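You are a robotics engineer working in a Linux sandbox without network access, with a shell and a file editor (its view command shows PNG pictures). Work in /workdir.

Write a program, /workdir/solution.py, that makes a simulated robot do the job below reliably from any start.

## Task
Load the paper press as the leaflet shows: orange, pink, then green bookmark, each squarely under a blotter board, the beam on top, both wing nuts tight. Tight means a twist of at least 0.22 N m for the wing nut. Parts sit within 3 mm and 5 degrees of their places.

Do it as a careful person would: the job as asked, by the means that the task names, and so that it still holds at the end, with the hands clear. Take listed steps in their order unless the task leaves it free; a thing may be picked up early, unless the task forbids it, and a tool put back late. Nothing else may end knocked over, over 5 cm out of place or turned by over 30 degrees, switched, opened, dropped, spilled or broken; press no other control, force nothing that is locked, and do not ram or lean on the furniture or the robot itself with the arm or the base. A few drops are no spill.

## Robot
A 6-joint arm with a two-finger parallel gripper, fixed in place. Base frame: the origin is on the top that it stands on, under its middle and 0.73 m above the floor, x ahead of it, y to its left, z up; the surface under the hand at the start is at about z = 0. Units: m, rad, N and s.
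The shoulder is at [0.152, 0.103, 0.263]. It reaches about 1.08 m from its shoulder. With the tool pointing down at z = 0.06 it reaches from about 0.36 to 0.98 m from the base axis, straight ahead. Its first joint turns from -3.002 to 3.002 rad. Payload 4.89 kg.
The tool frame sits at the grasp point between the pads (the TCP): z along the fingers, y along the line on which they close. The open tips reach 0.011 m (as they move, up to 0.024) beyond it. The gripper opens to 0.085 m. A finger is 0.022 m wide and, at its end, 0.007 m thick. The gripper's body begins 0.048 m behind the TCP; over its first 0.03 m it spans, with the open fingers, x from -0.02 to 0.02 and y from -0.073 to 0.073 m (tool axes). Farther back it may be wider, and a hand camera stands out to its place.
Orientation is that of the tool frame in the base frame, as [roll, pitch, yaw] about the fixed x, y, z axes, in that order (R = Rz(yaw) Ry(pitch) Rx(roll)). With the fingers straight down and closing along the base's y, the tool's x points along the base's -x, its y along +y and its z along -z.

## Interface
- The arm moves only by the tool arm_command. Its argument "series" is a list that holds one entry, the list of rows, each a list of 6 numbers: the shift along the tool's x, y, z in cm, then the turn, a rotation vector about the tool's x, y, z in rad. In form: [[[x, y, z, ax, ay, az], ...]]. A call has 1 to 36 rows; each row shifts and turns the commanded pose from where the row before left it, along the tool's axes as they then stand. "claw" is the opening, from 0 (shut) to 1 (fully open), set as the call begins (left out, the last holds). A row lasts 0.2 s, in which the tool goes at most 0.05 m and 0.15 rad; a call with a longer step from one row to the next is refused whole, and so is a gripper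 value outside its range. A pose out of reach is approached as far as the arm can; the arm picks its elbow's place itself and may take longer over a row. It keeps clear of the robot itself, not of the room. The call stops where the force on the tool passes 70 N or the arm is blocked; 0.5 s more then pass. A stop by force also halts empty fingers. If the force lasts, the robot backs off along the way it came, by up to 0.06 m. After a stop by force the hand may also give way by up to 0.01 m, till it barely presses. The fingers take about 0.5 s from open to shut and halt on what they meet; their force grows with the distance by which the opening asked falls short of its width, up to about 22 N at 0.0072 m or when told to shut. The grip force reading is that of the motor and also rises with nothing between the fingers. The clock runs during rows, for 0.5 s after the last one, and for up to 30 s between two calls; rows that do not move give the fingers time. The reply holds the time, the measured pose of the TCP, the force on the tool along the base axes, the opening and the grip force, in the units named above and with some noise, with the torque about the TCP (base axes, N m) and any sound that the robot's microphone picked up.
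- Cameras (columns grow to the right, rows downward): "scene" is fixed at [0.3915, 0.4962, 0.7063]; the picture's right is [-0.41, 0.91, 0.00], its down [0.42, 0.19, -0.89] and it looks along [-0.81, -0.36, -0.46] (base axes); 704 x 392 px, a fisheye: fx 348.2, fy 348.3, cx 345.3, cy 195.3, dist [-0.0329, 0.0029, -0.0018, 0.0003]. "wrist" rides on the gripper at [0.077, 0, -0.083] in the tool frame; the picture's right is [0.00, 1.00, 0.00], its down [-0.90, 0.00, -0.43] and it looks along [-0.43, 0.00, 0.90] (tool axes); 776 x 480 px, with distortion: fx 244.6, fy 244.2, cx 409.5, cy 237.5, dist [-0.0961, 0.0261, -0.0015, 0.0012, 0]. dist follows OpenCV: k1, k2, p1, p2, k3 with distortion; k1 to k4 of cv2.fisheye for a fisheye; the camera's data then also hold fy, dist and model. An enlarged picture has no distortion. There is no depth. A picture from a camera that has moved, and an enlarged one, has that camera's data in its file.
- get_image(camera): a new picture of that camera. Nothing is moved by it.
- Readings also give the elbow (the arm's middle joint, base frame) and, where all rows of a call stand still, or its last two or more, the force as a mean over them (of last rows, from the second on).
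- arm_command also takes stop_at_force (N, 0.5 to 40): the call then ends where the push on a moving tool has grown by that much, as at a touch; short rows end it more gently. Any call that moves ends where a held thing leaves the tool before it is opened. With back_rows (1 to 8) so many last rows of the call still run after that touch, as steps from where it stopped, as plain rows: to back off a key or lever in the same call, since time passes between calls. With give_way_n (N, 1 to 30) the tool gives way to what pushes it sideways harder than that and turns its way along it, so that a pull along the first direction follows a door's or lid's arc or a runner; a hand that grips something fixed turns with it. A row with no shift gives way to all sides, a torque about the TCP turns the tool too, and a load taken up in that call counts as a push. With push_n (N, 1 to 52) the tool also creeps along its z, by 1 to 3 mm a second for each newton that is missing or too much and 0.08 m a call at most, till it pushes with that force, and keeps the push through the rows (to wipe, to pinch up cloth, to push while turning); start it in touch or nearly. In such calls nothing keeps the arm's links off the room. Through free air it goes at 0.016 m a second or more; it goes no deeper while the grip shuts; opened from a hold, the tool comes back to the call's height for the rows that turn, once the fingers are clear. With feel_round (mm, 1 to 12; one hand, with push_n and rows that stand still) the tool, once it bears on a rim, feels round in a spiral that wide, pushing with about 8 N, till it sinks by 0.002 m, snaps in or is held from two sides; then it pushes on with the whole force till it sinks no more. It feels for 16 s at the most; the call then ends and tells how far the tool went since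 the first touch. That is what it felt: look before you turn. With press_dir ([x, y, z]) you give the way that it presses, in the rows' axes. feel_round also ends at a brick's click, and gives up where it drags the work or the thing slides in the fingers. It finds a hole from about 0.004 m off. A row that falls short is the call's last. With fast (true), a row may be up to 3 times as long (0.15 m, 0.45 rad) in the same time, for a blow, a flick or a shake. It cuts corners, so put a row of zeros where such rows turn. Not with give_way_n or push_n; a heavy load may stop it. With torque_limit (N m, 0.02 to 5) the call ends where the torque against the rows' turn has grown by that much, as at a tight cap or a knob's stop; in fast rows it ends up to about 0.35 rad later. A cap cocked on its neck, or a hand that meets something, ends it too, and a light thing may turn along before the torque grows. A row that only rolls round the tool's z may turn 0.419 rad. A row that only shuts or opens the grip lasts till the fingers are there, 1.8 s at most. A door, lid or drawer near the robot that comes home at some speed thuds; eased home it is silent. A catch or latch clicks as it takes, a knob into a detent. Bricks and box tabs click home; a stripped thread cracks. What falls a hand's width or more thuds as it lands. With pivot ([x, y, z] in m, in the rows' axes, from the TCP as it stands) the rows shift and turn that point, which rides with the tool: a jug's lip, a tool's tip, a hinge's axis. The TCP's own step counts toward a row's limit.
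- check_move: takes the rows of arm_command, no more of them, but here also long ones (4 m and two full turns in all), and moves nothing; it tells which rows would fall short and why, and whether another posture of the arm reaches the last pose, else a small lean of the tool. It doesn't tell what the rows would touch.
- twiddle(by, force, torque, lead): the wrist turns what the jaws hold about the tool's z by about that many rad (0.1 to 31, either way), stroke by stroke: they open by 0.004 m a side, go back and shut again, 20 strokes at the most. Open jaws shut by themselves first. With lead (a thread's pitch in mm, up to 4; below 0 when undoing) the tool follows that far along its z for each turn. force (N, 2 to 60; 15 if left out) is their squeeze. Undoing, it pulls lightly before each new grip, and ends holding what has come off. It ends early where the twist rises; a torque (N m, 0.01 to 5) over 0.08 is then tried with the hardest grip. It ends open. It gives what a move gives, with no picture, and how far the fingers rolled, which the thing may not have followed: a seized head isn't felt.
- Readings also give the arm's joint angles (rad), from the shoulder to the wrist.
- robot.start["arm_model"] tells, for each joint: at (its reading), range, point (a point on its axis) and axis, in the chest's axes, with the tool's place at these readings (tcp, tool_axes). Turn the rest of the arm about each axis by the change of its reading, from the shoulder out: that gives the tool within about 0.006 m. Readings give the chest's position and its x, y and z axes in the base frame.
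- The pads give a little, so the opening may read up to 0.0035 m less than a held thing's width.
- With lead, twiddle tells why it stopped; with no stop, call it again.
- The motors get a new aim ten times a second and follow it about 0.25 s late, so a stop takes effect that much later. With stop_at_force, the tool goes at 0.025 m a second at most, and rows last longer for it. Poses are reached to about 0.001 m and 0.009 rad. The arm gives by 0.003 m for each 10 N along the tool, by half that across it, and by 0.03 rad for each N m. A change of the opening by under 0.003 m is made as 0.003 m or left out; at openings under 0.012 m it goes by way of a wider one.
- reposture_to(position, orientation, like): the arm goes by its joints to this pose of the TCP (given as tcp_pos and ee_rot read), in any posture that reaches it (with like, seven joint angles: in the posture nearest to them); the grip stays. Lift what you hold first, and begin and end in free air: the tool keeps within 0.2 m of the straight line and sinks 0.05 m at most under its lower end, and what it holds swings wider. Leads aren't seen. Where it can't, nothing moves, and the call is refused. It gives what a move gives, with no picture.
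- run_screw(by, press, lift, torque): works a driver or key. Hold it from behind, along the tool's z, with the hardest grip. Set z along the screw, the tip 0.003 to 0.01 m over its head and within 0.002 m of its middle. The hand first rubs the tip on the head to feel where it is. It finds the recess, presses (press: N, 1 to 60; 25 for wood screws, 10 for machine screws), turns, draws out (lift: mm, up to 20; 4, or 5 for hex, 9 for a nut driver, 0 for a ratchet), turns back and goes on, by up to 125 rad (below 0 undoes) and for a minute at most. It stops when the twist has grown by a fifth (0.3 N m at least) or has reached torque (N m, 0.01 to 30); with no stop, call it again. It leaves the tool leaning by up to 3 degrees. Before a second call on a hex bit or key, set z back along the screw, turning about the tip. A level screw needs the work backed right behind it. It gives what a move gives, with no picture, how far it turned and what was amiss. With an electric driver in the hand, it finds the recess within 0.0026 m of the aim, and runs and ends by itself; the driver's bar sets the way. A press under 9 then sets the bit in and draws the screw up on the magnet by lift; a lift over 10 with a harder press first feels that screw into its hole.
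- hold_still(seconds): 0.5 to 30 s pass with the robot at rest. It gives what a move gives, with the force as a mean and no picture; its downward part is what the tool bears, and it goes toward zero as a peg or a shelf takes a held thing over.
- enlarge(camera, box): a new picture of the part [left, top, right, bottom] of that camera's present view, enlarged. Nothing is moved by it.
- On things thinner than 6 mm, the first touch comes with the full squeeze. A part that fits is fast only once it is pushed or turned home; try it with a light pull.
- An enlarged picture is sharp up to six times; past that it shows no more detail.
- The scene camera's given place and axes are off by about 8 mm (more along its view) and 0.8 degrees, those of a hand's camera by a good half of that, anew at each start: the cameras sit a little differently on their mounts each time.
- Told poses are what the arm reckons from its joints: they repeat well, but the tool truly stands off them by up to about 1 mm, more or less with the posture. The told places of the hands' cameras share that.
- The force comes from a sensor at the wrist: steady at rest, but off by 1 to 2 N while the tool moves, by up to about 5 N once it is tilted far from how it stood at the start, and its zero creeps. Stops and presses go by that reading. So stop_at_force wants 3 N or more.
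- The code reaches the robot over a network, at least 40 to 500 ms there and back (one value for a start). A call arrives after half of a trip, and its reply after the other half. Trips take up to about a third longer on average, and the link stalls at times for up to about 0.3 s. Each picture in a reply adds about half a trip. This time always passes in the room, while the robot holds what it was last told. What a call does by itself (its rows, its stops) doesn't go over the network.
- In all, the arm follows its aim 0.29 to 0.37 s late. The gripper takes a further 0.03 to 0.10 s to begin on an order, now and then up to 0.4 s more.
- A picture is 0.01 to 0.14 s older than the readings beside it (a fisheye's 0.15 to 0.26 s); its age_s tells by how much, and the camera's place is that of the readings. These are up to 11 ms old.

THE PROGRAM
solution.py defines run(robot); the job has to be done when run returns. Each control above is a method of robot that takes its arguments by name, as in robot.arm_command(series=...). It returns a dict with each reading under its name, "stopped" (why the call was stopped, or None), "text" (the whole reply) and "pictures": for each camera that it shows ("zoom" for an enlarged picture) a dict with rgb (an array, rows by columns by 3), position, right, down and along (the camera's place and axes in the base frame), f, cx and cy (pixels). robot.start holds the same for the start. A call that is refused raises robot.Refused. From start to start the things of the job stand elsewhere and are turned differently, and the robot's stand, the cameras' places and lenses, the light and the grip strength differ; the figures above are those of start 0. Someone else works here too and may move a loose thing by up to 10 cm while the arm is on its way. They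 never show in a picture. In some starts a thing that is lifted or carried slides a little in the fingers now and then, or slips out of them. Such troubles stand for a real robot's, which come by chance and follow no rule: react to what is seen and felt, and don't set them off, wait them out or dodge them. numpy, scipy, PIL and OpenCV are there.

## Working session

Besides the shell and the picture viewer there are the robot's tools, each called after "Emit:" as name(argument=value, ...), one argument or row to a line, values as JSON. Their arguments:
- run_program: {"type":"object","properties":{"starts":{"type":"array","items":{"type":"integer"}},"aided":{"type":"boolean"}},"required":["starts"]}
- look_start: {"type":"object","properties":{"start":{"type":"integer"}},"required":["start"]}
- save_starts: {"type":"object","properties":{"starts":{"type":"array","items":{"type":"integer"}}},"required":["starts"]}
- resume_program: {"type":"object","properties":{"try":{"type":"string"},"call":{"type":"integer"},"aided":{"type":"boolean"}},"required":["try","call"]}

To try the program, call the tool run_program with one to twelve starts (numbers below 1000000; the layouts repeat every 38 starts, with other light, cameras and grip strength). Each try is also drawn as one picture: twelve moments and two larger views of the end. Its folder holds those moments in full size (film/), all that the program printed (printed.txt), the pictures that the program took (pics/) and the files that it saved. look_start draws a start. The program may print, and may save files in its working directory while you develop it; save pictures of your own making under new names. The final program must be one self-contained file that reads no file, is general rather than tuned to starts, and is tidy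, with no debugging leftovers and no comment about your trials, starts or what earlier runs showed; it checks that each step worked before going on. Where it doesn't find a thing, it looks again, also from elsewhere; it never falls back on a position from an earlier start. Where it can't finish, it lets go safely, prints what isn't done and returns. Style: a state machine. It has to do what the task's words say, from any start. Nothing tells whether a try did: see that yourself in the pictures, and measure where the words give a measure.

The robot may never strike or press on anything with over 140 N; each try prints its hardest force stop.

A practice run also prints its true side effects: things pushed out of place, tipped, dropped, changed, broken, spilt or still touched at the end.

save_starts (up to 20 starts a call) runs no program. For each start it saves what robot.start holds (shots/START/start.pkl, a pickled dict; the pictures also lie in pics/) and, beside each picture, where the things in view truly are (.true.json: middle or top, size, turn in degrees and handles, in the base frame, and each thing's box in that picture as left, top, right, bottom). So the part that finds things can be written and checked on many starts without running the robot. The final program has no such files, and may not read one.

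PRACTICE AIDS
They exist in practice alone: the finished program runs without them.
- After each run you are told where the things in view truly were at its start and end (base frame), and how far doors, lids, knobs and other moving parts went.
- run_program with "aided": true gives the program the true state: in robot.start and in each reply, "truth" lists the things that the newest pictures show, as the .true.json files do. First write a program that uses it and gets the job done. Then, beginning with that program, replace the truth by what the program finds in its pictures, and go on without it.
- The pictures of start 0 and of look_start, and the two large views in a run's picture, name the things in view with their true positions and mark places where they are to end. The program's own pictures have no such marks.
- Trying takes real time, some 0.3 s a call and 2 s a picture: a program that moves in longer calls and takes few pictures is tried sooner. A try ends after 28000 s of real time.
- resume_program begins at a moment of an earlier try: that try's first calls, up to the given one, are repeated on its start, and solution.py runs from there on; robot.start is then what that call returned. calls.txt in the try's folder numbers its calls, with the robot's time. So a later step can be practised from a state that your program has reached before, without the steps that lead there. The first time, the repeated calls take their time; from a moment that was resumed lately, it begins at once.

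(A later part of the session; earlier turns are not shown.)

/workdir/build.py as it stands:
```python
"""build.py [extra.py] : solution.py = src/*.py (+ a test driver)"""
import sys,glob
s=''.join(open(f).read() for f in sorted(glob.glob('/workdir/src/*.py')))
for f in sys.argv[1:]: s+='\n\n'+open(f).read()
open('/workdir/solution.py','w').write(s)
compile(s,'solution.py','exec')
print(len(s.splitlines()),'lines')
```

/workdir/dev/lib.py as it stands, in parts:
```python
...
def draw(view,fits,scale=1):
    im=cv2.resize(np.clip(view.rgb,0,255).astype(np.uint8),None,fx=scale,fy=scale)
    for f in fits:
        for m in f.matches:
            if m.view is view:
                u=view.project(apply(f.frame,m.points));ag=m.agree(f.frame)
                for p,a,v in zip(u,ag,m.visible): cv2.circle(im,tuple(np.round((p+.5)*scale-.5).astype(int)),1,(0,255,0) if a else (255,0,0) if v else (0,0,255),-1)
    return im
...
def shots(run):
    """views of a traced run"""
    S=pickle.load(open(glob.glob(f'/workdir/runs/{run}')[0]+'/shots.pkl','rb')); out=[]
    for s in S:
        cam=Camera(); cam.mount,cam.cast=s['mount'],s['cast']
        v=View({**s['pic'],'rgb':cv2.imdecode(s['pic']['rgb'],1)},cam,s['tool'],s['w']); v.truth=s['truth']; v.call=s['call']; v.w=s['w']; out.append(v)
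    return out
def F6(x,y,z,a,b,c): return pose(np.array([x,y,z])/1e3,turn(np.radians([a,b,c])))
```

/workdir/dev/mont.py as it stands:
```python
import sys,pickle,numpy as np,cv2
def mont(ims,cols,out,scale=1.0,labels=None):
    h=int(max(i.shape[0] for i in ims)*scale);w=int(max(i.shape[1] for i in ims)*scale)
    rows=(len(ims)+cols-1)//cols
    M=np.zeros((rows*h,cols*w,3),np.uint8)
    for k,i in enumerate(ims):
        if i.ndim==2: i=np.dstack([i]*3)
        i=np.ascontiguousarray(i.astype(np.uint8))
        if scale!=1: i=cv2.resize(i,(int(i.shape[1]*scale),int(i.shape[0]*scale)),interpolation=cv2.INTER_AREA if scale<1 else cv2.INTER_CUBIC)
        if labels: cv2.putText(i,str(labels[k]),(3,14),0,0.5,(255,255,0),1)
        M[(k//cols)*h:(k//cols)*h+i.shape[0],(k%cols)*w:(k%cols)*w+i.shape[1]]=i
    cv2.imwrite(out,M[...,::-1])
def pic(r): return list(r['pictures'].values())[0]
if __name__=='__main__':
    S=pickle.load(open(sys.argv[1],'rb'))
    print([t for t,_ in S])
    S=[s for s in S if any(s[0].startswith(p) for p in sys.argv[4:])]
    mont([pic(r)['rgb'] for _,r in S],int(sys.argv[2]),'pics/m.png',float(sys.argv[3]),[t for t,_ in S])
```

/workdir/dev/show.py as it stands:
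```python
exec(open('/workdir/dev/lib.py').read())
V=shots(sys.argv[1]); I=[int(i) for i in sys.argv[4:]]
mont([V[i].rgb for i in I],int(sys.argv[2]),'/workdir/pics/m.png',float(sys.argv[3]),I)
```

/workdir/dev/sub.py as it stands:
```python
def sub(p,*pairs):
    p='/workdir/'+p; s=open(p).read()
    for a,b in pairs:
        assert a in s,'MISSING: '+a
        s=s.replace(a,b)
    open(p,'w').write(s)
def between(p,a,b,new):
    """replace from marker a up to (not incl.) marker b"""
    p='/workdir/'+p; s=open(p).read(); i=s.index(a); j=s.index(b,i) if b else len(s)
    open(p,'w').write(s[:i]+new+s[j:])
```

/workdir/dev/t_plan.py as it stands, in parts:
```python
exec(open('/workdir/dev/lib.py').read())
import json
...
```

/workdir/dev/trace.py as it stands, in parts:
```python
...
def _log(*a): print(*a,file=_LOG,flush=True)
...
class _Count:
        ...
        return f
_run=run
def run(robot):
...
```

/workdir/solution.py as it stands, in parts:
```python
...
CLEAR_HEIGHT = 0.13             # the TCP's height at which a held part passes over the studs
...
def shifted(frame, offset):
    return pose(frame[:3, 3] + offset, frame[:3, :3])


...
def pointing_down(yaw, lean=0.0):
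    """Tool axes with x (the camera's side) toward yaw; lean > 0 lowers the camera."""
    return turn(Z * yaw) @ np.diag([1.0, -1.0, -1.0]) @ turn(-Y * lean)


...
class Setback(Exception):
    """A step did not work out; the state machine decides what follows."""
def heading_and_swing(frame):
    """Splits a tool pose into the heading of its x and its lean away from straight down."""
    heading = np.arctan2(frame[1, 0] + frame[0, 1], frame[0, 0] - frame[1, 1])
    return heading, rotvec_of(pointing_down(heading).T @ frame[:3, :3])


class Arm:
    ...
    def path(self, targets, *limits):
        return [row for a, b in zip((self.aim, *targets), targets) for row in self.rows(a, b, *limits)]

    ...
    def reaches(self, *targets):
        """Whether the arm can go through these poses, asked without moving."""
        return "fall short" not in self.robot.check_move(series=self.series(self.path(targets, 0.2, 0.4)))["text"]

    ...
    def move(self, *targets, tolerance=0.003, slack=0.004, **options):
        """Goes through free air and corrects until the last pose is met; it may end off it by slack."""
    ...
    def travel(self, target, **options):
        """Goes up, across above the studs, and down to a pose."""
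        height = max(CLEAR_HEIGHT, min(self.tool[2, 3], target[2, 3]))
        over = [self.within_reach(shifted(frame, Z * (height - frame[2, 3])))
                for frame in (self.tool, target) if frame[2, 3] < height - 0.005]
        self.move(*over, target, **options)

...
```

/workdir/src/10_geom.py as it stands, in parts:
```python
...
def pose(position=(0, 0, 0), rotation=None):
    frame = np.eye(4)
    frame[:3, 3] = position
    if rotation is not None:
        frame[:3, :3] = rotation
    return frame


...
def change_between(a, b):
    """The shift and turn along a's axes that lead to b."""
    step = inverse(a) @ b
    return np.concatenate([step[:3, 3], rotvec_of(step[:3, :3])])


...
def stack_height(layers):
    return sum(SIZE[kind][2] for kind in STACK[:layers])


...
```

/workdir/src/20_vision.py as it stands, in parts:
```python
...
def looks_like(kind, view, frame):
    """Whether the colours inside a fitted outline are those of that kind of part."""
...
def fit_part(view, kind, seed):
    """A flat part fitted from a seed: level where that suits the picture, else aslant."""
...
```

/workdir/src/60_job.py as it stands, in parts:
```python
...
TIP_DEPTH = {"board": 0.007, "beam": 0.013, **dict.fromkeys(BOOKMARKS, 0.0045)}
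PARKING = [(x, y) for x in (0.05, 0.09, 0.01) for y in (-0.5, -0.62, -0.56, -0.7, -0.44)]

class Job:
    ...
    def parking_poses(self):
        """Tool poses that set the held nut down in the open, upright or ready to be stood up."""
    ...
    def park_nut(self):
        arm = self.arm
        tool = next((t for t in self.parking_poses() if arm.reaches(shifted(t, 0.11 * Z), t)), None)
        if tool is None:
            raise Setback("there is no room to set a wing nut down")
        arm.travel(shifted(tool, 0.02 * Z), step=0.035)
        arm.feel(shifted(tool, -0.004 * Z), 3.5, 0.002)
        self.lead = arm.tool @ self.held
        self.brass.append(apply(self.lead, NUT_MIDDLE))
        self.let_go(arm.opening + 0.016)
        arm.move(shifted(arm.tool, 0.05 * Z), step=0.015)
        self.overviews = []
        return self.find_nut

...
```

```bash
cd /workdir && cat > dev/lg.sh <<'E'
#!/bin/bash
# lg.sh RUN from to [all] : log between two calls
awk -v a=$2 -v b=$3 -v all=$4 '{ if (match($0,/^ +#[0-9]+/)) { n=substr($0,RSTART,RLENGTH); gsub(/[ #]/,"",n); n+=0; isn=1 } else isn=0; if (n>=a && n<=b && (all!="" || !isn || $0 ~ /stopped|reach|heard|picture/)) print }' /workdir/runs/$1*/log.txt | sed 's/the force on the tool changed by as much as was asked.*/FORCE/; s/; the commanded pose.*//; s/ mean force.*//; s/^ \+/ /' | cut -c1-200
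E
chmod +x dev/lg.sh; dev/lg.sh 020_start11 18 105 | grep -v picture; echo; dev/lg.sh 020_start11 222 262 a
```

```text
 < calibrate (254.9 -438.7 29.7|0.0 0.0 90.5)  (2.0s)
 < follow_press True (255.3 -438.7 29.7|0.0 0.0 90.7) (0.0s)
 < find_press survey  (4.3s)
> survey
 < find_parts [(382.3 -714.6 23.7|0.0 0.0 93.8) (300.4 -720.1 23.7|0.0 0.0 93.8) (218.6 -725.6 23.8|0.0 0.0 93.9)]  (2.2s)
 < find_parts [(293.4 -171.8 19.2|0.0 0.0 84.7) (259.7 -167.4 4.6|0.0 0.0 84.8)]  (1.5s)
 < find_parts [(374.8 -179.4 19.1|0.0 0.0 84.6)]  (1.5s)
 < find_parts [(212.0 -164.1 19.1|0.0 0.0 84.7)]  (1.6s)
 < brass_spots [[  72. -488.   12.] [ 132. -444.   12.]]  (0.1s)
 < brass_seen [[  72. -488.   12.] [ 132. -444.   12.]]  (0.1s)
 < find_parts [(418.5 -426.1 25.6|0.0 0.0 92.6)]  (1.9s)
> inspect beam (418.5 -426.1 25.6|0.0 0.0 92.6)
 < inspect (417.5 -426.9 25.1|0.0 0.0 92.8)  (0.1s)
 < survey choose  (9.1s)
> find_nut
 < brass_spots [[  72. -488.   12.] [ 132. -444.   12.]]  (0.1s)
 < brass_seen [[  72. -488.   12.] [ 132. -444.   12.]]  (0.1s)
> inspect_nut [  72. -488.   12.]
 < fit_nut Fit(74.6 -481.0 8.6|89.1 -26.0 -26.6) s0.83 seen1.00 [0.73 0.93 0.81]  (2.3s)
 < find_nut Fit(74.6 -481.0 8.6|89.1 -26.0 -26.6) s0.83 seen1.00 [0.73 0.93 0.81]  (2.9s)
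 < inspect_nut (74.6 -481.0 8.6|89.1 -26.0 -26.6)  (3.1s)
 < find_nut take_nut  (3.2s)
> take_nut
 < take_nut park_nut tips True stands True span 0.0411 (64.4 -496.5 22.6|0.0 0.0 -123.4) (0.8s)
> park_nut
 #40 t89.4 (49.7 -510.6 26.1|53.4 -53.2 78.3) w40.9 g21.6 F[1.1 1.9 0.4] Tz0.140 q6 -0.07 stopped in row 12: FORCE
 < park_nut find_nut  (0.0s)
> find_nut
> inspect_nut [  50. -501.   13.]
 < fit_nut Fit(48.7 -504.9 -1.1|-2.4 0.0 -0.2) s0.66 seen1.00 [0.64 0.68 0.69]  (2.0s)
 < find_nut Fit(48.7 -504.9 -1.1|-2.4 0.0 -0.2) s0.66 seen1.00 [0.64 0.68 0.69]  (2.7s)
 < inspect_nut (48.7 -504.9 -1.1|-2.4 0.0 -0.2)  (2.8s)
 < find_nut choose  (2.8s)
> find_nut
 < brass_spots [[ 132. -444.   12.] [  50. -504.   12.]]  (0.1s)
 < brass_seen [[ 132. -444.   12.] [  50. -504.   12.]]  (0.1s)
> inspect_nut [ 132. -444.   12.]
 < fit_nut Fit(125.3 -439.5 8.2|84.2 40.7 41.7) s0.80 seen1.00 [0.65 0.8  0.91]  (2.3s)
 < find_nut Fit(125.3 -439.5 8.2|84.2 40.7 41.7) s0.80 seen1.00 [0.65 0.8  0.91]  (2.9s)
 < inspect_nut (125.3 -439.5 8.2|84.2 40.7 41.7)  (3.1s)
 < find_nut take_nut  (3.2s)
> take_nut
 < take_nut park_nut tips True stands True span 0.0411 (140.0 -450.8 22.4|0.0 0.0 -37.3) (0.7s)
> park_nut
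 ! park_nut SETBACK there is no room to set a wing nut down
> recover
 #71 t137.0 (140.3 -451.0 131.6|-0.0 0.0 -37.3) w48.7 g0.0 F[ 0.4 -0.1 -0.3] Tz-0.030 q6 2.10
 < recover choose  (0.0s)
> find_nut
> inspect_nut [ 126. -439.   22.]
 < fit_nut Fit(115.2 -430.4 1.6|-2.4 0.4 74.7) s0.58 seen1.00 [0.75 0.46 0.44]  (2.0s)
 < find_nut Fit(115.2 -430.4 1.6|-2.4 0.4 74.7) s0.58 seen1.00 [0.75 0.46 0.44]  (2.6s)
 < brass_spots [[  54. -499.   12.] [ 116. -427.   12.]]  (0.1s)
 < fit_nut Fit(115.8 -430.4 -0.7|-1.4 -2.6 74.7) s0.57 seen1.00 [0.44 0.61 0.74]  (2.0s)
 < find_nut Fit(115.8 -430.4 -0.7|-1.4 -2.6 74.7) s0.57 seen1.00 [0.44 0.61 0.74]  (2.6s)
 < inspect_nut (115.8 -430.4 -0.7|-1.4 -2.6 74.7)  (5.7s)
 < find_nut choose  (5.7s)
> find_part
 < find_parts []  (1.6s)
 < find_parts [(293.2 -171.7 19.3|0.0 0.0 84.7)]  (1.3s)
> inspect orange (293.2 -171.7 19.3|0.0 0.0 84.7)
 < inspect (292.7 -172.2 17.7|0.0 0.0 84.7)  (0.1s)
 < find_part take_part  (3.1s)
> take_part
 < take_part lay_part  (0.0s)
> lay_part
> check_press
 < follow_press True (255.3 -438.7 29.7|0.0 0.0 90.7) (0.0s)
 < check_press View  (0.1s)
 < measure_held 0.0007 (1.3 -0.6 16.2|0.1 -0.1 -0.1) (0.1s)
> align 0.0120 0.0150
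 < measure_held 0.0005 (0.8 -1.0 16.5|0.1 -0.2 -0.1) (0.1s)
 < align None  (0.1s)
 #105 t192.1 (255.9 -439.8 50.9|0.2 -0.2 90.8) w49.9 g8.8 F[ 0.2 -0.4  1.7] Tz0.010 q6 0.12 stopped in row 5: FORCE

 #222 picture 60
 < inspect (255.1 -439.1 51.2|0.0 0.0 90.4)  (0.1s)
 < find_part take_part  (0.1s)
> take_part
 #224 t344.3 (255.5 -439.3 167.4|0.3 0.3 90.5) w60.5 g0.0 F[-0.1  0.1 -0.1] Tz0.000 q6 0.13 
 #225 t345.9 (255.7 -439.3 80.6|0.0 0.3 90.0) w60.5 g0.0 F[0.2 0.5 0. ] Tz0.010 q6 0.14 
 #226 t347.1 (254.4 -438.7 79.7|0.0 0.3 90.0) w60.5 g0.0 F[0.4 0.3 0. ] Tz0.010 q6 0.14 
 #227 t348.4 (255.5 -439.6 80.6|-0.3 -0.1 90.5) w60.5 g0.0 F[0.1 0.1 0.3] Tz0.010 q6 0.13 
 #228 t349.6 (255.5 -439.6 80.6|-0.3 -0.1 90.5) w60.5 g0.1 F[-0.3  0.4  0.4] Tz0.000 q6 0.13 
 #229 t351.4 (254.5 -438.2 67.5|0.1 0.3 90.5) w60.5 g0.1 F[0.1 0.2 0.1] Tz0.020 q6 0.13 
 #230 t353.0 (255.0 -438.7 70.7|0.2 0.6 90.5) w48.4 g7.9 F[1.7 0.3 8.7] Tz-0.010 q6 0.13
 #231 t354.3 (254.8 -438.7 87.3|-0.0 0.3 90.5) w45.3 g0.1 F[ 0.2 -0.1 -0.4] Tz0.000 q6 0.13 stopped in row 4: the held thing left the tool
 ! take_part SETBACK stopped in row 4: the held thing left the tool
> recover
 #232 t355.7 (254.9 -438.7 87.3|-0.0 0.3 90.5) w53.3 g0.1 F[ 0.  -0.2 -0.6] Tz0.000 q6 0.13
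 #233 t356.9 (254.5 -438.1 117.3|-0.0 0.3 90.5) w53.3 g0.0 F[-0.2  0.  -0.2] Tz0.020 q6 0.13 
 < recover choose  (0.0s)
> find_part
> inspect green (255.0 -439.0 12.0|0.0 0.0 90.4)
 #234 t358.4 (254.9 -451.1 140.0|-0.3 -0.1 90.5) w66.0 g0.0 F[ 0.   0.2 -0.2] Tz0.000 q6 0.12 
 #235 picture 61
 #236 picture 62
 < find_parts []  (1.0s)
 < inspect None  (1.1s)
 #237 t364.2 (329.6 -530.8 330.0|35.7 0.1 176.2) w85.3 g0.0 F[-1.1  0.9 -0.8] Tz0.040 q6 -1.15 
 #238 picture 63
 < find_parts []  (0.8s)
 #239 t367.6 (329.3 -279.2 330.3|35.7 0.4 176.3) w85.3 g0.1 F[-0.1  0.2 -0.9] Tz0.020 q6 -0.91 
 #240 picture 64
 < find_parts []  (1.0s)
 #241 t372.2 (307.7 -761.5 328.7|35.7 -0.4 176.2) w85.3 g0.0 F[-0.1  0.9 -0.5] Tz0.050 q6 -1.28 
 #242 picture 65
 < find_parts []  (1.5s)
 #243 t376.2 (110.5 -580.2 330.0|35.7 -0.2 176.2) w85.3 g0.0 F[-0.4  0.3 -1.3] Tz0.030 q6 -1.55 
 #244 picture 66
 < find_parts []  (1.0s)
 #245 t379.8 (147.3 -815.3 329.8|-35.5 -0.1 -176.2) w85.3 g0.0 F[-0.6  0.4 -1. ] Tz0.030 q6 -1.51 
 #246 picture 67
 < find_parts []  (0.9s)
 ! find_part SETBACK the green was not found
> recover
 #247 t382.4 (147.4 -815.2 329.8|-35.5 -0.2 -176.2) w85.3 g0.0 F[-0.8  0.5 -0.9] Tz0.040 q6 -1.51
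 #248 t383.7 (147.6 -815.1 359.5|-35.5 -0.2 -176.2) w85.3 g0.1 F[-0.2  1.  -1.2] Tz0.060 q6 -1.51 
 < recover choose  (0.0s)
> find_part
 #249 t386.4 (329.4 -529.6 330.8|-35.5 -0.2 -176.2) w85.3 g0.0 F[-0.2  0.7 -0.7] Tz0.050 q6 -1.15 
 #250 picture 68
 < find_parts []  (1.0s)
 #251 t390.1 (329.8 -279.9 331.2|-35.5 -0.4 -176.2) w85.3 g0.1 F[-0.7  0.4 -0.5] Tz0.030 q6 -0.92 
 #252 picture 69
 < find_parts []  (1.1s)
 #253 t394.8 (307.4 -761.9 328.2|-35.6 0.3 -176.3) w85.3 g0.0 F[-0.3  0.8 -0.6] Tz0.040 q6 -1.29 
 #254 picture 70
 < find_parts []  (1.1s)
 #255 t398.5 (110.7 -579.7 330.7|-35.6 0.3 -176.4) w85.3 g0.0 F[-0.3  0.3 -0.6] Tz0.040 q6 -1.55 
 #256 picture 71
 < find_parts []  (1.0s)
 #257 t402.1 (146.4 -815.2 329.7|-35.8 0.5 -176.4) w85.3 g0.0 F[-0.5  0.6 -0.7] Tz0.050 q6 -1.51 
 #258 picture 72
 < find_parts []  (0.7s)
 ! find_part SETBACK the green was not found
> recover
 #259 t404.6 (146.6 -815.2 329.7|-35.6 0.5 -176.4) w85.3 g0.0 F[-0.4  0.6 -0.7] Tz0.060 q6 -1.51
 #260 t405.9 (146.4 -815.4 359.7|-35.6 0.3 -176.4) w85.3 g0.1 F[-0.6  0.7 -0.7] Tz0.050 q6 -1.51 
 < recover choose  (0.0s)
> find_part
 #261 t408.5 (330.2 -529.3 330.7|-35.8 0.3 -176.4) w85.3 g0.1 F[-0.7  0.7 -0.4] Tz0.040 q6 -1.15 
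 #262 picture 73
 < find_parts []  (1.3s)
```

```bash
cd /workdir && dev/lg.sh 020_start28 20 250 | grep -v "picture\|follow_press\|measure_held\|align\|check_press" | head -130
```

```text
 < find_parts [(316.1 -852.5 23.4|0.0 0.0 97.3) (234.7 -862.8 23.6|0.0 0.0 97.3) (397.7 -842.0 22.3|0.0 0.0 97.3)]  (2.2s)
 < find_parts [(317.7 -321.4 18.1|0.0 0.0 82.4)]  (1.4s)
 < find_parts [(398.9 -332.3 18.0|0.0 0.0 82.4)]  (1.5s)
 < find_parts [(236.5 -310.6 18.1|0.0 0.0 82.3)]  (1.5s)
 < brass_spots [[ 316. -676.   12.] [ 148. -538.   12.] [ 302. -326.   12.] [ 310. -252.   12.]]  (0.1s)
 < brass_seen [[ 316. -676.   12.] [ 148. -538.   12.] [ 302. -326.   12.] [ 310. -252.   12.]]  (0.1s)
 < find_parts [(417.8 -580.1 20.2|0.0 0.0 90.2)]  (2.1s)
> inspect beam (417.8 -580.1 20.2|0.0 0.0 90.2)
 < inspect (416.3 -580.7 25.1|0.0 0.0 90.2)  (0.1s)
 < survey choose  (9.1s)
> find_nut
 < brass_spots [[ 316. -676.   12.] [ 148. -538.   12.] [ 302. -326.   12.] [ 310. -252.   12.]]  (0.1s)
 < brass_seen [[ 316. -676.   12.] [ 148. -538.   12.] [ 302. -326.   12.] [ 310. -252.   12.]]  (0.1s)
> inspect_nut [ 316. -676.   12.]
 < fit_nut Fit(321.8 -680.9 13.6|-32.0 59.1 -107.7) s0.91 seen1.00 [0.93 0.95 0.84]  (2.2s)
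 < find_nut Fit(321.8 -680.9 13.6|-32.0 59.1 -107.7) s0.91 seen1.00 [0.93 0.95 0.84]  (2.9s)
 < inspect_nut (321.8 -680.9 13.6|-32.0 59.1 -107.7)  (3.0s)
 < find_nut take_nut  (3.1s)
> take_nut
 < take_nut park_nut tips True stands True span 0.0411 (310.7 -674.2 22.3|0.0 0.0 167.2) (1.0s)
> park_nut
 #40 t81.9 (51.2 -632.4 21.3|53.3 -53.6 78.2) w41.3 g29.5 F[-0.8  2.5  3.2] Tz-0.090 q6 -0.07 stopped in row 13: FORCE
 < park_nut find_nut  (0.1s)
> find_nut
> inspect_nut [  50. -620.   12.]
 < fit_nut Fit(49.2 -615.2 13.3|-14.6 -75.8 141.2) s0.81 seen1.00 [0.83 0.84 0.76]  (2.5s)
 < find_nut Fit(49.2 -615.2 13.3|-14.6 -75.8 141.2) s0.81 seen1.00 [0.83 0.84 0.76]  (3.1s)
 < brass_spots [[  52. -606.   12.] [ 146. -536.   12.]]  (0.1s)
 < fit_nut Fit(49.4 -615.2 12.9|-13.8 -76.4 140.9) s0.85 seen1.00 [0.87 0.82 0.88]  (2.3s)
 < find_nut Fit(49.4 -615.2 12.9|-13.8 -76.4 140.9) s0.85 seen1.00 [0.87 0.82 0.88]  (2.9s)
 < inspect_nut (49.4 -615.2 12.9|-13.8 -76.4 140.9)  (6.4s)
 < find_nut take_nut  (6.5s)
> take_nut
 #63 t114.4 (55.0 -600.8 112.8|-0.0 -0.0 68.6) w0.0 g23.4 F[-0.1 -0.1 -0.4] Tz-0.010 q6 0.14 stopped in row 4: the held thing left the tool
 ! take_nut SETBACK stopped in row 4: the held thing left the tool
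> recover
 < recover choose  (0.0s)
> find_nut
> inspect_nut [  49. -616.   22.]
 < fit_nut Fit(47.9 -630.7 8.0|92.5 -13.3 -43.8) s0.81 seen0.94 [0.82 0.8  0.8 ]  (2.1s)
 < find_nut Fit(47.9 -630.7 8.0|92.5 -13.3 -43.8) s0.81 seen0.94 [0.82 0.8  0.8 ]  (2.7s)
 < brass_spots [[  41. -634.   12.] [ 145. -538.   12.]]  (0.1s)
 < fit_nut Fit(47.7 -630.4 7.6|92.4 -12.5 -43.3) s0.79 seen1.00 [0.73 0.88 0.72]  (2.2s)
 < find_nut Fit(47.7 -630.4 7.6|92.4 -12.5 -43.3) s0.79 seen1.00 [0.73 0.88 0.72]  (2.9s)
 < inspect_nut (47.7 -630.4 7.6|92.4 -12.5 -43.3)  (6.0s)
 < find_nut take_nut  (6.0s)
> take_nut
 < take_nut park_nut tips True stands True span 0.0398 (37.0 -645.4 22.0|0.0 0.0 -125.4) (0.7s)
> park_nut
 #88 t158.4 (50.4 -631.0 25.7|53.4 -53.4 78.0) w39.6 g28.5 F[-0.6  2.5  2.4] Tz-0.070 q6 -0.06 stopped in row 14: FORCE
 < park_nut find_nut  (0.1s)
> find_nut
> inspect_nut [  50. -620.   13.]
 < fit_nut Fit(51.5 -627.1 -0.1|-1.9 0.5 -16.0) s0.75 seen1.00 [0.71 0.77 0.79]  (2.0s)
 < find_nut Fit(51.5 -627.1 -0.1|-1.9 0.5 -16.0) s0.75 seen1.00 [0.71 0.77 0.79]  (2.6s)
 < inspect_nut (51.5 -627.1 -0.1|-1.9 0.5 -16.0)  (2.8s)
 < find_nut choose  (2.8s)
> find_nut
 < brass_spots [[  54. -626.   12.] [ 148. -538.   12.] [ 302. -326.   12.] [ 312. -252.   12.]]  (0.1s)
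 < brass_seen [[  54. -626.   12.] [ 148. -538.   12.] [ 302. -326.   12.] [ 312. -252.   12.]]  (0.1s)
> inspect_nut [ 148. -538.   12.]
 < fit_nut Fit(151.8 -543.8 9.0|39.2 -105.6 -105.3) s0.80 seen1.00 [0.93 0.64 0.86]  (2.2s)
 < find_nut Fit(151.8 -543.8 9.0|39.2 -105.6 -105.3) s0.80 seen1.00 [0.93 0.64 0.86]  (2.8s)
 < inspect_nut (151.8 -543.8 9.0|39.2 -105.6 -105.3)  (3.0s)
 < find_nut take_nut  (3.1s)
> take_nut
 < take_nut park_nut tips True stands True span 0.0411 (140.2 -529.4 23.1|0.0 0.0 128.9) (0.8s)
> park_nut
 #116 t206.2 (50.5 -450.5 24.8|53.3 -53.2 78.4) w40.9 g28.3 F[-0.9  2.2  3. ] Tz-0.100 q6 -0.08 stopped in row 13: FORCE
 < park_nut find_nut  (0.0s)
> find_nut
> inspect_nut [  50. -440.   12.]
 #124 t216.6 (43.7 -423.7 135.6|-0.2 -0.0 90.2) w85.1 g0.1 F[-0.4 -0.2  0.4] Tz0.010 q6 -0.37 out of reach, approached as far as the arm can: row 3 (row 3: the arm would meet the robot's body; short b
 < fit_nut Fit(51.2 -443.3 -1.3|1.0 4.6 179.3) s0.72 seen1.00 [0.53 0.86 0.87]  (2.1s)
 < find_nut Fit(51.2 -443.3 -1.3|1.0 4.6 179.3) s0.72 seen1.00 [0.53 0.86 0.87]  (2.7s)
 < inspect_nut (51.2 -443.3 -1.3|1.0 4.6 179.3)  (2.8s)
 < find_nut choose  (2.8s)
> find_part
 < find_parts [(316.9 -321.5 17.2|0.0 0.0 82.4)]  (1.4s)
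> inspect orange (316.9 -321.5 17.2|0.0 0.0 82.4)
 < inspect (317.4 -320.9 17.8|0.0 0.0 82.3)  (0.1s)
 < find_part take_part  (1.6s)
> take_part
 < take_part lay_part  (0.0s)
> lay_part
 #143 t247.3 (244.9 -581.0 50.7|0.1 -0.1 90.1) w50.2 g10.9 F[-0.2 -0.4  1. ] Tz0.020 q6 0.08 stopped in row 5: FORCE
 < lay_part check_layer  (0.3s)
> check_layer
 < is_seated True  (0.0s)
 < check_layer choose  (0.1s)
> find_part
 < find_parts []  (1.2s)
 < find_parts []  (1.0s)
 < find_parts [(316.1 -852.5 23.5|0.0 0.0 97.3) (234.7 -862.9 23.7|0.0 0.0 97.3) (397.7 -842.0 22.5|0.0 0.0 97.3)]  (1.9s)
> inspect board (316.1 -852.5 23.5|0.0 0.0 97.3)
 < inspect (315.9 -851.9 23.3|0.0 0.0 97.2)  (0.1s)
 < find_part take_part  (4.3s)
> take_part
 < take_part lay_part  (0.0s)
> lay_part
 #169 t292.2 (244.2 -581.1 52.5|-0.5 -0.5 90.0) w56.1 g29.1 F[-0.1  0.2  1.2] Tz0.000 q6 0.08 stopped in row 16: FORCE
 < lay_part check_layer  (3.0s)
> check_layer
 < is_seated True  (0.1s)
 < check_layer choose  (0.2s)
> find_part
 < find_parts [(398.2 -332.2 17.1|0.0 0.0 82.4)]  (1.6s)
> inspect pink (398.2 -332.2 17.1|0.0 0.0 82.4)
 < inspect (398.7 -332.0 17.6|0.0 0.0 82.3)  (0.1s)
 < find_part take_part  (1.6s)
> take_part
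 < take_part lay_part  (0.0s)
> lay_part
 #186 t315.2 (244.2 -580.2 129.5|-0.2 0.2 90.0) w45.2 g0.1 F[-0.6 -0.2  0.9] Tz0.000 q6 0.09 stopped in row 5: the held thing left the tool
 ! lay_part SETBACK stopped in row 5: the held thing left the tool
> recover
 < recover choose  (0.0s)
> find_part
> inspect pink (245.3 -580.2 12.0|0.0 0.0 90.1)
 < find_parts [(172.3 -580.5 3.2|-6.0 -9.0 89.5)]  (1.2s)
 < inspect (173.8 -580.0 1.4|-0.2 0.1 90.8)  (1.4s)
 < find_part take_part  (1.4s)
> take_part
 #196 t325.2 (173.7 -580.0 48.2|-0.2 -0.3 90.6) w60.4 g0.9 F[-0.9  1.8  3.6] Tz0.060 q6 -0.05 stops so far: 1, the hardest at 70 N / stopped in row 5: the force on the tool passed its limit at 70 N (t
 ! take_part SETBACK stopped in row 5: the force on the tool passed its limit at 70 N (the readings are from after the stop)
> recover
 < recover choose  (0.0s)
> find_part
 < find_parts [(172.5 -581.4 2.9|-6.0 -9.5 89.4)]  (0.9s)
> inspect pink (172.5 -581.4 2.9|-6.0 -9.5 89.4)
```

```bash
cd /workdir && cat > /tmp/e.py <<'E'
import sys; sys.path.insert(0,'/workdir/dev')
from sub import *
between('dev/trace.py','_run=run',None,'''def _freeze(o):
    if isinstance(o,(Job,Arm,Camera,View,NutGrip)):
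        d={k:_freeze(v) for k,v in vars(o).items() if k not in ('robot','overviews','rgb','hidden') and not (k=='camera' and isinstance(o,View)) and not callable(v)}
        return ('OBJ',type(o).__name__,d)
    return copy.deepcopy(o)
def _thaw(o):
    if isinstance(o,tuple) and len(o)==3 and isinstance(o[0],str) and o[0]=='OBJ':
        x=object.__new__(globals()[o[1]]); x.__dict__.update({k:_thaw(v) for k,v in o[2].items()}); return x
    return o
_STATES=[]; _RESUME=globals().get('_RESUME'); _JOB=[]
_init=Job.__init__
def _init2(s,robot):
    _JOB.append(s)
    if _RESUME is None: return _init(s,robot)
    class _NoArm:
        def __init__(s,r): pass
    A=globals()['Arm']; globals()['Arm']=_NoArm; _init(s,robot); globals()['Arm']=A
    s.__dict__.update(_thaw(_RESUME[2]).__dict__); a=s.arm; a.robot=robot; a.first_view.camera=a.camera; a.first_view.rgb=np.zeros((480,776,3)); _N[0]=_RESUME[0]
    first=getattr(s,_RESUME[1])
    def once():
        del s.choose; return first
    s.choose=once
Job.__init__=_init2
def _state(name):
    f=getattr(Job,name)
    def g(s):
        _STATES.append((_N[0],name,_freeze(s))); _log('== STATE',name,'at call',_N[0]); return f(s)
    g.__name__=name; setattr(Job,name,g)
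for _n in list(vars(Job)):
    if _n.split('_')[0] in ('find','take','lay','park','start','finish','recover','drag','screw','tighten','put') or _n=='check_layer': _state(_n)
_run=run
def run(robot):
    try: _run(_Count(robot))
    except Exception: _log(_tb.format_exc()); print(_tb.format_exc()[-500:])
    finally:
        _pk.dump(_SHOTS,open('shots.pkl','wb')); _pk.dump(_STATES,open('states.pkl','wb'))
''')
sub('src/60_job.py',("""        tool = next((t for t in self.parking_poses() if arm.reaches(shifted(t, 0.11 * Z), t)), None)
        if tool is None:
            raise Setback("there is no room to set a wing nut down")
        arm.travel(shifted(tool, 0.02 * Z), step=0.035)
""","""        for tool in self.parking_poses():
            upright = pose((*tool[:2, 3], CLEAR_HEIGHT), pointing_down(heading_and_swing(tool)[0]))
            way = upright, shifted(tool, 0.05 * Z), shifted(tool, 0.012 * Z)
            if arm.reaches(*way, tool):
                break
        else:
            raise Setback("there is no room to set a wing nut down")
        arm.travel(upright, step=0.035)
        arm.move(*way[1:], step=0.02)
"""),("PARKING = [(x, y) for x in (0.05, 0.09, 0.01) for y in (-0.5, -0.62, -0.56, -0.7, -0.44)]","PARKING = [(x, y) for x in (0.06, 0.01, 0.11) for y in (-0.51, -0.6, -0.55, -0.64)]"))
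open('/workdir/build.py','w').write('''"""build.py [extra.py ...] [RUN:call] : solution.py = src/*.py (+ test drivers) (+ state to resume from)"""
import sys,glob,pickle,base64,zlib
s=''.join(open(f).read() for f in sorted(glob.glob('/workdir/src/*.py')))
for a in sys.argv[1:]:
    if ':' in a:
        run,call=a.split(':'); S=[x for x in pickle.load(open(f'/workdir/runs/{run}/states.pkl','rb')) if x[0]==int(call)][-1]
        print('resume',S[:2]); s+='\\nimport pickle,base64,zlib\\n_RESUME=pickle.loads(zlib.decompress(base64.b64decode(%r)))\\n'%base64.b64encode(zlib.compress(pickle.dumps(S)))
for f in sys.argv[1:]:
    if ':' not in f: s+='\\n\\n'+open(f).read()
open('/workdir/solution.py','w').write(s)
compile(s,'solution.py','exec')
print(len(s.splitlines()),'lines')
''')
E
python /tmp/e.py; python build.py dev/trace.py; python dev/show.py 020_start11 4 0.45 $(grep -B7 "s0.58 seen\|s0.66 seen" runs/020_start11/log.txt | grep -o "picture [0-9]*" | cut -d' ' -f2) 59 60
```

```text
1442 lines
```

Emit:
run_program(
  starts=[7,1],
  aided=true,
)

```text
start 7: the program ran to its end; ended at 634 s after 335 calls; force stops 0; side effects: none; picture: runs/021_start7/film.png
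truly, at the start (base frame, m): press base middle [0.245, -0.53, 0.046], turned -90.0 degrees; orange bookmark middle [0.319, -0.274, 0.017], turned -90.0 degrees; blotter board middle [0.237, -0.819, 0.02], turned -94.0 degrees; pink bookmark middle [0.401, -0.274, 0.017], turned -90.0 degrees; blotter board middle [0.319, -0.824, 0.02], turned -94.0 degrees; green bookmark middle [0.237, -0.274, 0.017], turned -90.0 degrees; blotter board middle [0.401, -0.83, 0.02], turned -94.0 degrees; press beam middle [0.415, -0.53, 0.017], turned -90.0 degrees; wing nut middle [0.118, -0.581, 0.009], turned 132.0 degrees; wing nut middle [0.038, -0.641, 0.009], turned 144.0 degrees; bookmark rest middle [0.319, -0.274, 0.008], turned -90.0 degrees; press leaflet middle [0.562, -0.53, 0.133], turned -89.0 degrees; orange t-shirt middle [0.301, 0.053, 0.036], its own corners (two of the hem, then the upper outer ends) [[0.305, -0.026, 0.005], [0.297, 0.046, 0.005], [0.399, 0.102, 0.005], [0.224, -0.002, 0.005]], the middle of its top edge [0.324, 0.137, 0.009], 21% lying open; shirt basket middle [0.31, 0.05, 0.043], turned 0.0 degrees; beam rest middle [0.385, -0.53, 0.008], turned -90.0 degrees
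truly, at the end (base frame, m): press base middle [0.245, -0.53, 0.046], turned -90.0 degrees; blotter board middle [0.246, -0.53, 0.036], turned -90.0 degrees; blotter board middle [0.245, -0.53, 0.046], turned -90.0 degrees; blotter board middle [0.245, -0.529, 0.056], turned -90.0 degrees; press beam middle [0.245, -0.53, 0.069], turned -90.0 degrees; wing nut middle [0.112, -0.514, 0.011], turned 179.0 degrees; wing nut middle [0.011, -0.605, 0.011], turned -179.0 degrees; blotter rest middle [0.319, -0.824, 0.008], turned -94.0 degrees
setback: the beam does not lie in its place
setback: the beam was not found
setback: the beam was not found
setback: the beam was not found
setback: the beam was not found
setback: the beam was not found
setback: the beam was not found

start 1: the program ran to its end; ended at 368 s after 227 calls; force stops 1, the hardest at 70 N; side effects: none; picture: runs/021_start1/film.png
truly, at the start (base frame, m): press base middle [0.241, -0.544, 0.046], turned -92.0 degrees; orange bookmark middle [0.317, -0.272, 0.017], turned -94.0 degrees; blotter board middle [0.227, -0.818, 0.02], turned -87.0 degrees; pink bookmark middle [0.399, -0.278, 0.017], turned -94.0 degrees; blotter board middle [0.309, -0.814, 0.02], turned -87.0 degrees; green bookmark middle [0.235, -0.266, 0.017], turned -94.0 degrees; blotter board middle [0.391, -0.811, 0.02], turned -87.0 degrees; press beam middle [0.415, -0.53, 0.017], turned -90.0 degrees; wing nut middle [0.144, -0.603, 0.009], turned -23.0 degrees; wing nut middle [0.117, -0.386, 0.009], turned -23.0 degrees; bookmark rest middle [0.317, -0.272, 0.008], turned -94.0 degrees; press leaflet middle [0.556, -0.534, 0.133], turned -89.0 degrees; orange t-shirt middle [0.301, 0.053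, 0.036], its own corners (two of the hem, then the upper outer ends) [[0.305, -0.026, 0.005], [0.297, 0.046, 0.005], [0.399, 0.102, 0.005], [0.224, -0.002, 0.005]], the middle of its top edge [0.324, 0.137, 0.009], 21% lying open; shirt basket middle [0.31, 0.05, 0.043], turned 0.0 degrees; beam rest middle [0.385, -0.53, 0.008], turned -90.0 degrees
truly, at the end (base frame, m): press base middle [0.241, -0.544, 0.046], turned -92.0 degrees; blotter board middle [0.241, -0.545, 0.036], turned -92.0 degrees; pink bookmark middle [0.241, -0.544, 0.041], turned -92.0 degrees; blotter board middle [0.309, -0.814, 0.02], turned -87.0 degrees; green bookmark middle [0.235, -0.266, 0.017], turned -94.0 degrees; blotter board middle [0.391, -0.811, 0.02], turned -87.0 degrees; press beam middle [0.415, -0.53, 0.017], turned -90.0 degrees; wing nut middle [0.06, -0.515, 0.011], turned -178.0 degrees; wing nut middle [0.063, -0.609, 0.011], turned -156.0 degrees; blotter rest middle [0.309, -0.814, 0.008], turned -87.0 degrees
setback: the fingers did not get a wing nut
setback: the pink does not lie in its place
setback: the fingers did not get the pink
setback: the pink was not found
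setback: the pink was not found
setback: the pink was not found
setback: the pink was not found
```

View /workdir/pics/m.png

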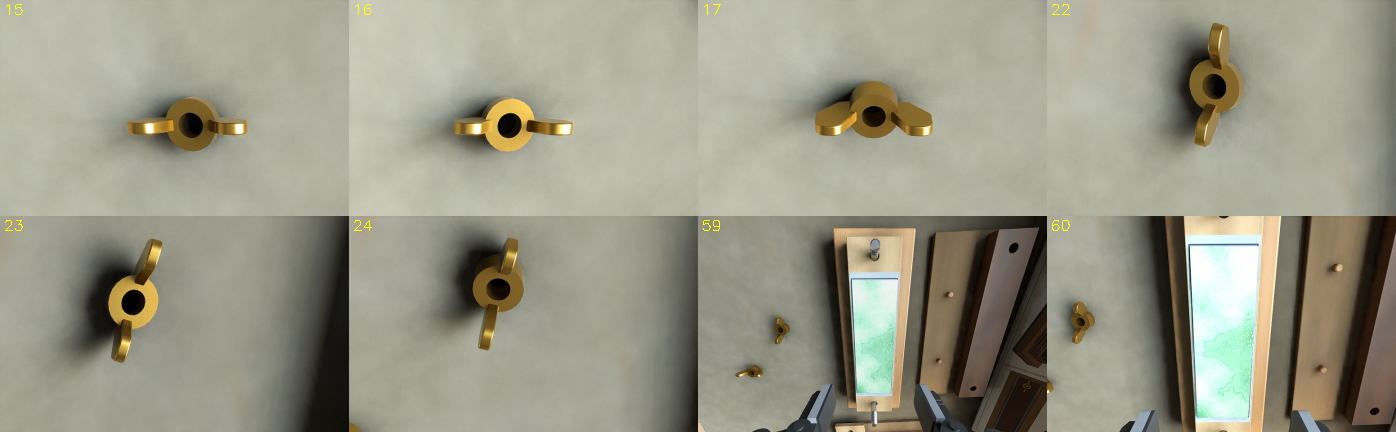

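```bash
cd /workdir && grep -n -B9 -A3 "70 N (t" runs/021_start1/log.txt | cut -c1-260; grep -B8 "is_seated False" runs/021_start*/log.txt | cut -c1-200 | grep "picture\|STATE\|follow"; cat > /tmp/t.py <<'E'
exec(open('/workdir/dev/lib.py').read())
import re
ims=[]
for run,kind,n in (('021_start7','beam',7),('021_start1','pink',3)):
    L=open(f'runs/{run}/log.txt').read(); pre=L[:L.index('is_seated False')]
    i=int(re.findall(r'picture (\d+)',pre)[-1]); P=F6(*map(float,re.findall(r'follow_press True \((.*?)\)',pre)[-1].replace('|',' ').split()))
    v=shots(run)[i]; seat=P@pose((0,0,stack_height(n))); f=fit_part(v,kind,seat)
    print(run,i,change_between(seat,f.frame)*1e3,f.score,f.sides,looks_like(kind,v,f.frame))
    ims.append(draw(v,[f],1.5)[:,300:900])
cv2.imwrite('pics/m.png',np.hstack([cv2.resize(i,(600,720)) for i in ims])[:,:,::-1])
E
python /tmp/t.py
```

```text
137-  < fit_nut Fit(138.3 -329.5 7.6|86.3 -28.1 3.2) s0.85 seen1.00 [0.8  0.94 0.81]  (2.1s)
138-  < find_nut Fit(138.3 -329.5 7.6|86.3 -28.1 3.2) s0.85 seen1.00 [0.8  0.94 0.81]  (2.7s)
139-  < inspect_nut (138.3 -329.5 7.6|86.3 -28.1 3.2)  (3.3s)
140-  < find_nut take_nut  (3.3s)
141-== STATE take_nut at call 78
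142-> take_nut
143-      #80 t147.0 (132.8 -347.4 122.3|-0.1 0.5 -115.0) w48.5 g0.1 F[ 0.4 -0.2  0.2] Tz0.010 q6 -2.88 
144-      #81 t148.7 (132.3 -347.4 44.2|-0.2 0.1 -114.5) w48.5 g0.0 F[ 0.1 -0.1 -0.1] Tz0.030 q6 -2.89 
145-      #82 t150.7 (132.8 -347.4 22.1|-0.2 0.1 -114.5) w48.5 g0.1 F[0.3 0.  0.5] Tz0.010 q6 -2.89 
146:      #83 t152.4 (133.0 -347.4 23.0|0.0 -0.0 -114.8) w40.0 g38.4 F[-0.3  0.2 -0.3] Tz0.000 q6 -2.89 mean force: [0.34, 0.77, 4.49] / stops so far: 1, the hardest at 70 N / stopped in row 3: the force on the tool passed its limit at 70 N (the readings are f
147-      #84 t153.9 (132.7 -347.0 43.0|-0.1 0.1 -114.8) w40.0 g38.7 F[ 0.   0.3 -0.9] Tz-0.020 q6 -2.89 stops so far: 1, the hardest at 70 N
148-      #85 t155.6 (132.8 -346.8 133.3|0.1 0.2 -114.8) w40.0 g38.6 F[-0.2  0.2 -0.6] Tz0.000 q6 -2.89 stops so far: 1, the hardest at 70 N
149-  < take_nut park_nut tips True stands True span 0.0401 (132.7 -347.2 21.9|0.0 0.0 -114.9) (0.8s)
runs/021_start1/log.txt-== STATE check_layer at call 167
runs/021_start1/log.txt-      #169 picture 49
runs/021_start1/log.txt-  < follow_press True (241.4 -544.2 29.7|0.0 0.0 87.9) (0.0s)
runs/021_start7/log.txt-== STATE check_layer at call 252
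runs/021_start7/log.txt-      #254 picture 70
runs/021_start7/log.txt-  < follow_press True (242.5 -531.2 29.8|0.0 0.0 89.8) (0.0s)
021_start7 70 [ 1.32 -0.18 -1.5  23.88 22.21  9.89] 0.8767123287671232 [0.88 1.   1.   1.   0.83 0.58] True
021_start1 49 [ -0.35  -1.34   3.82  11.24 -56.61   4.65] 0.953125 [1.   0.86 1.   1.  ] True
```

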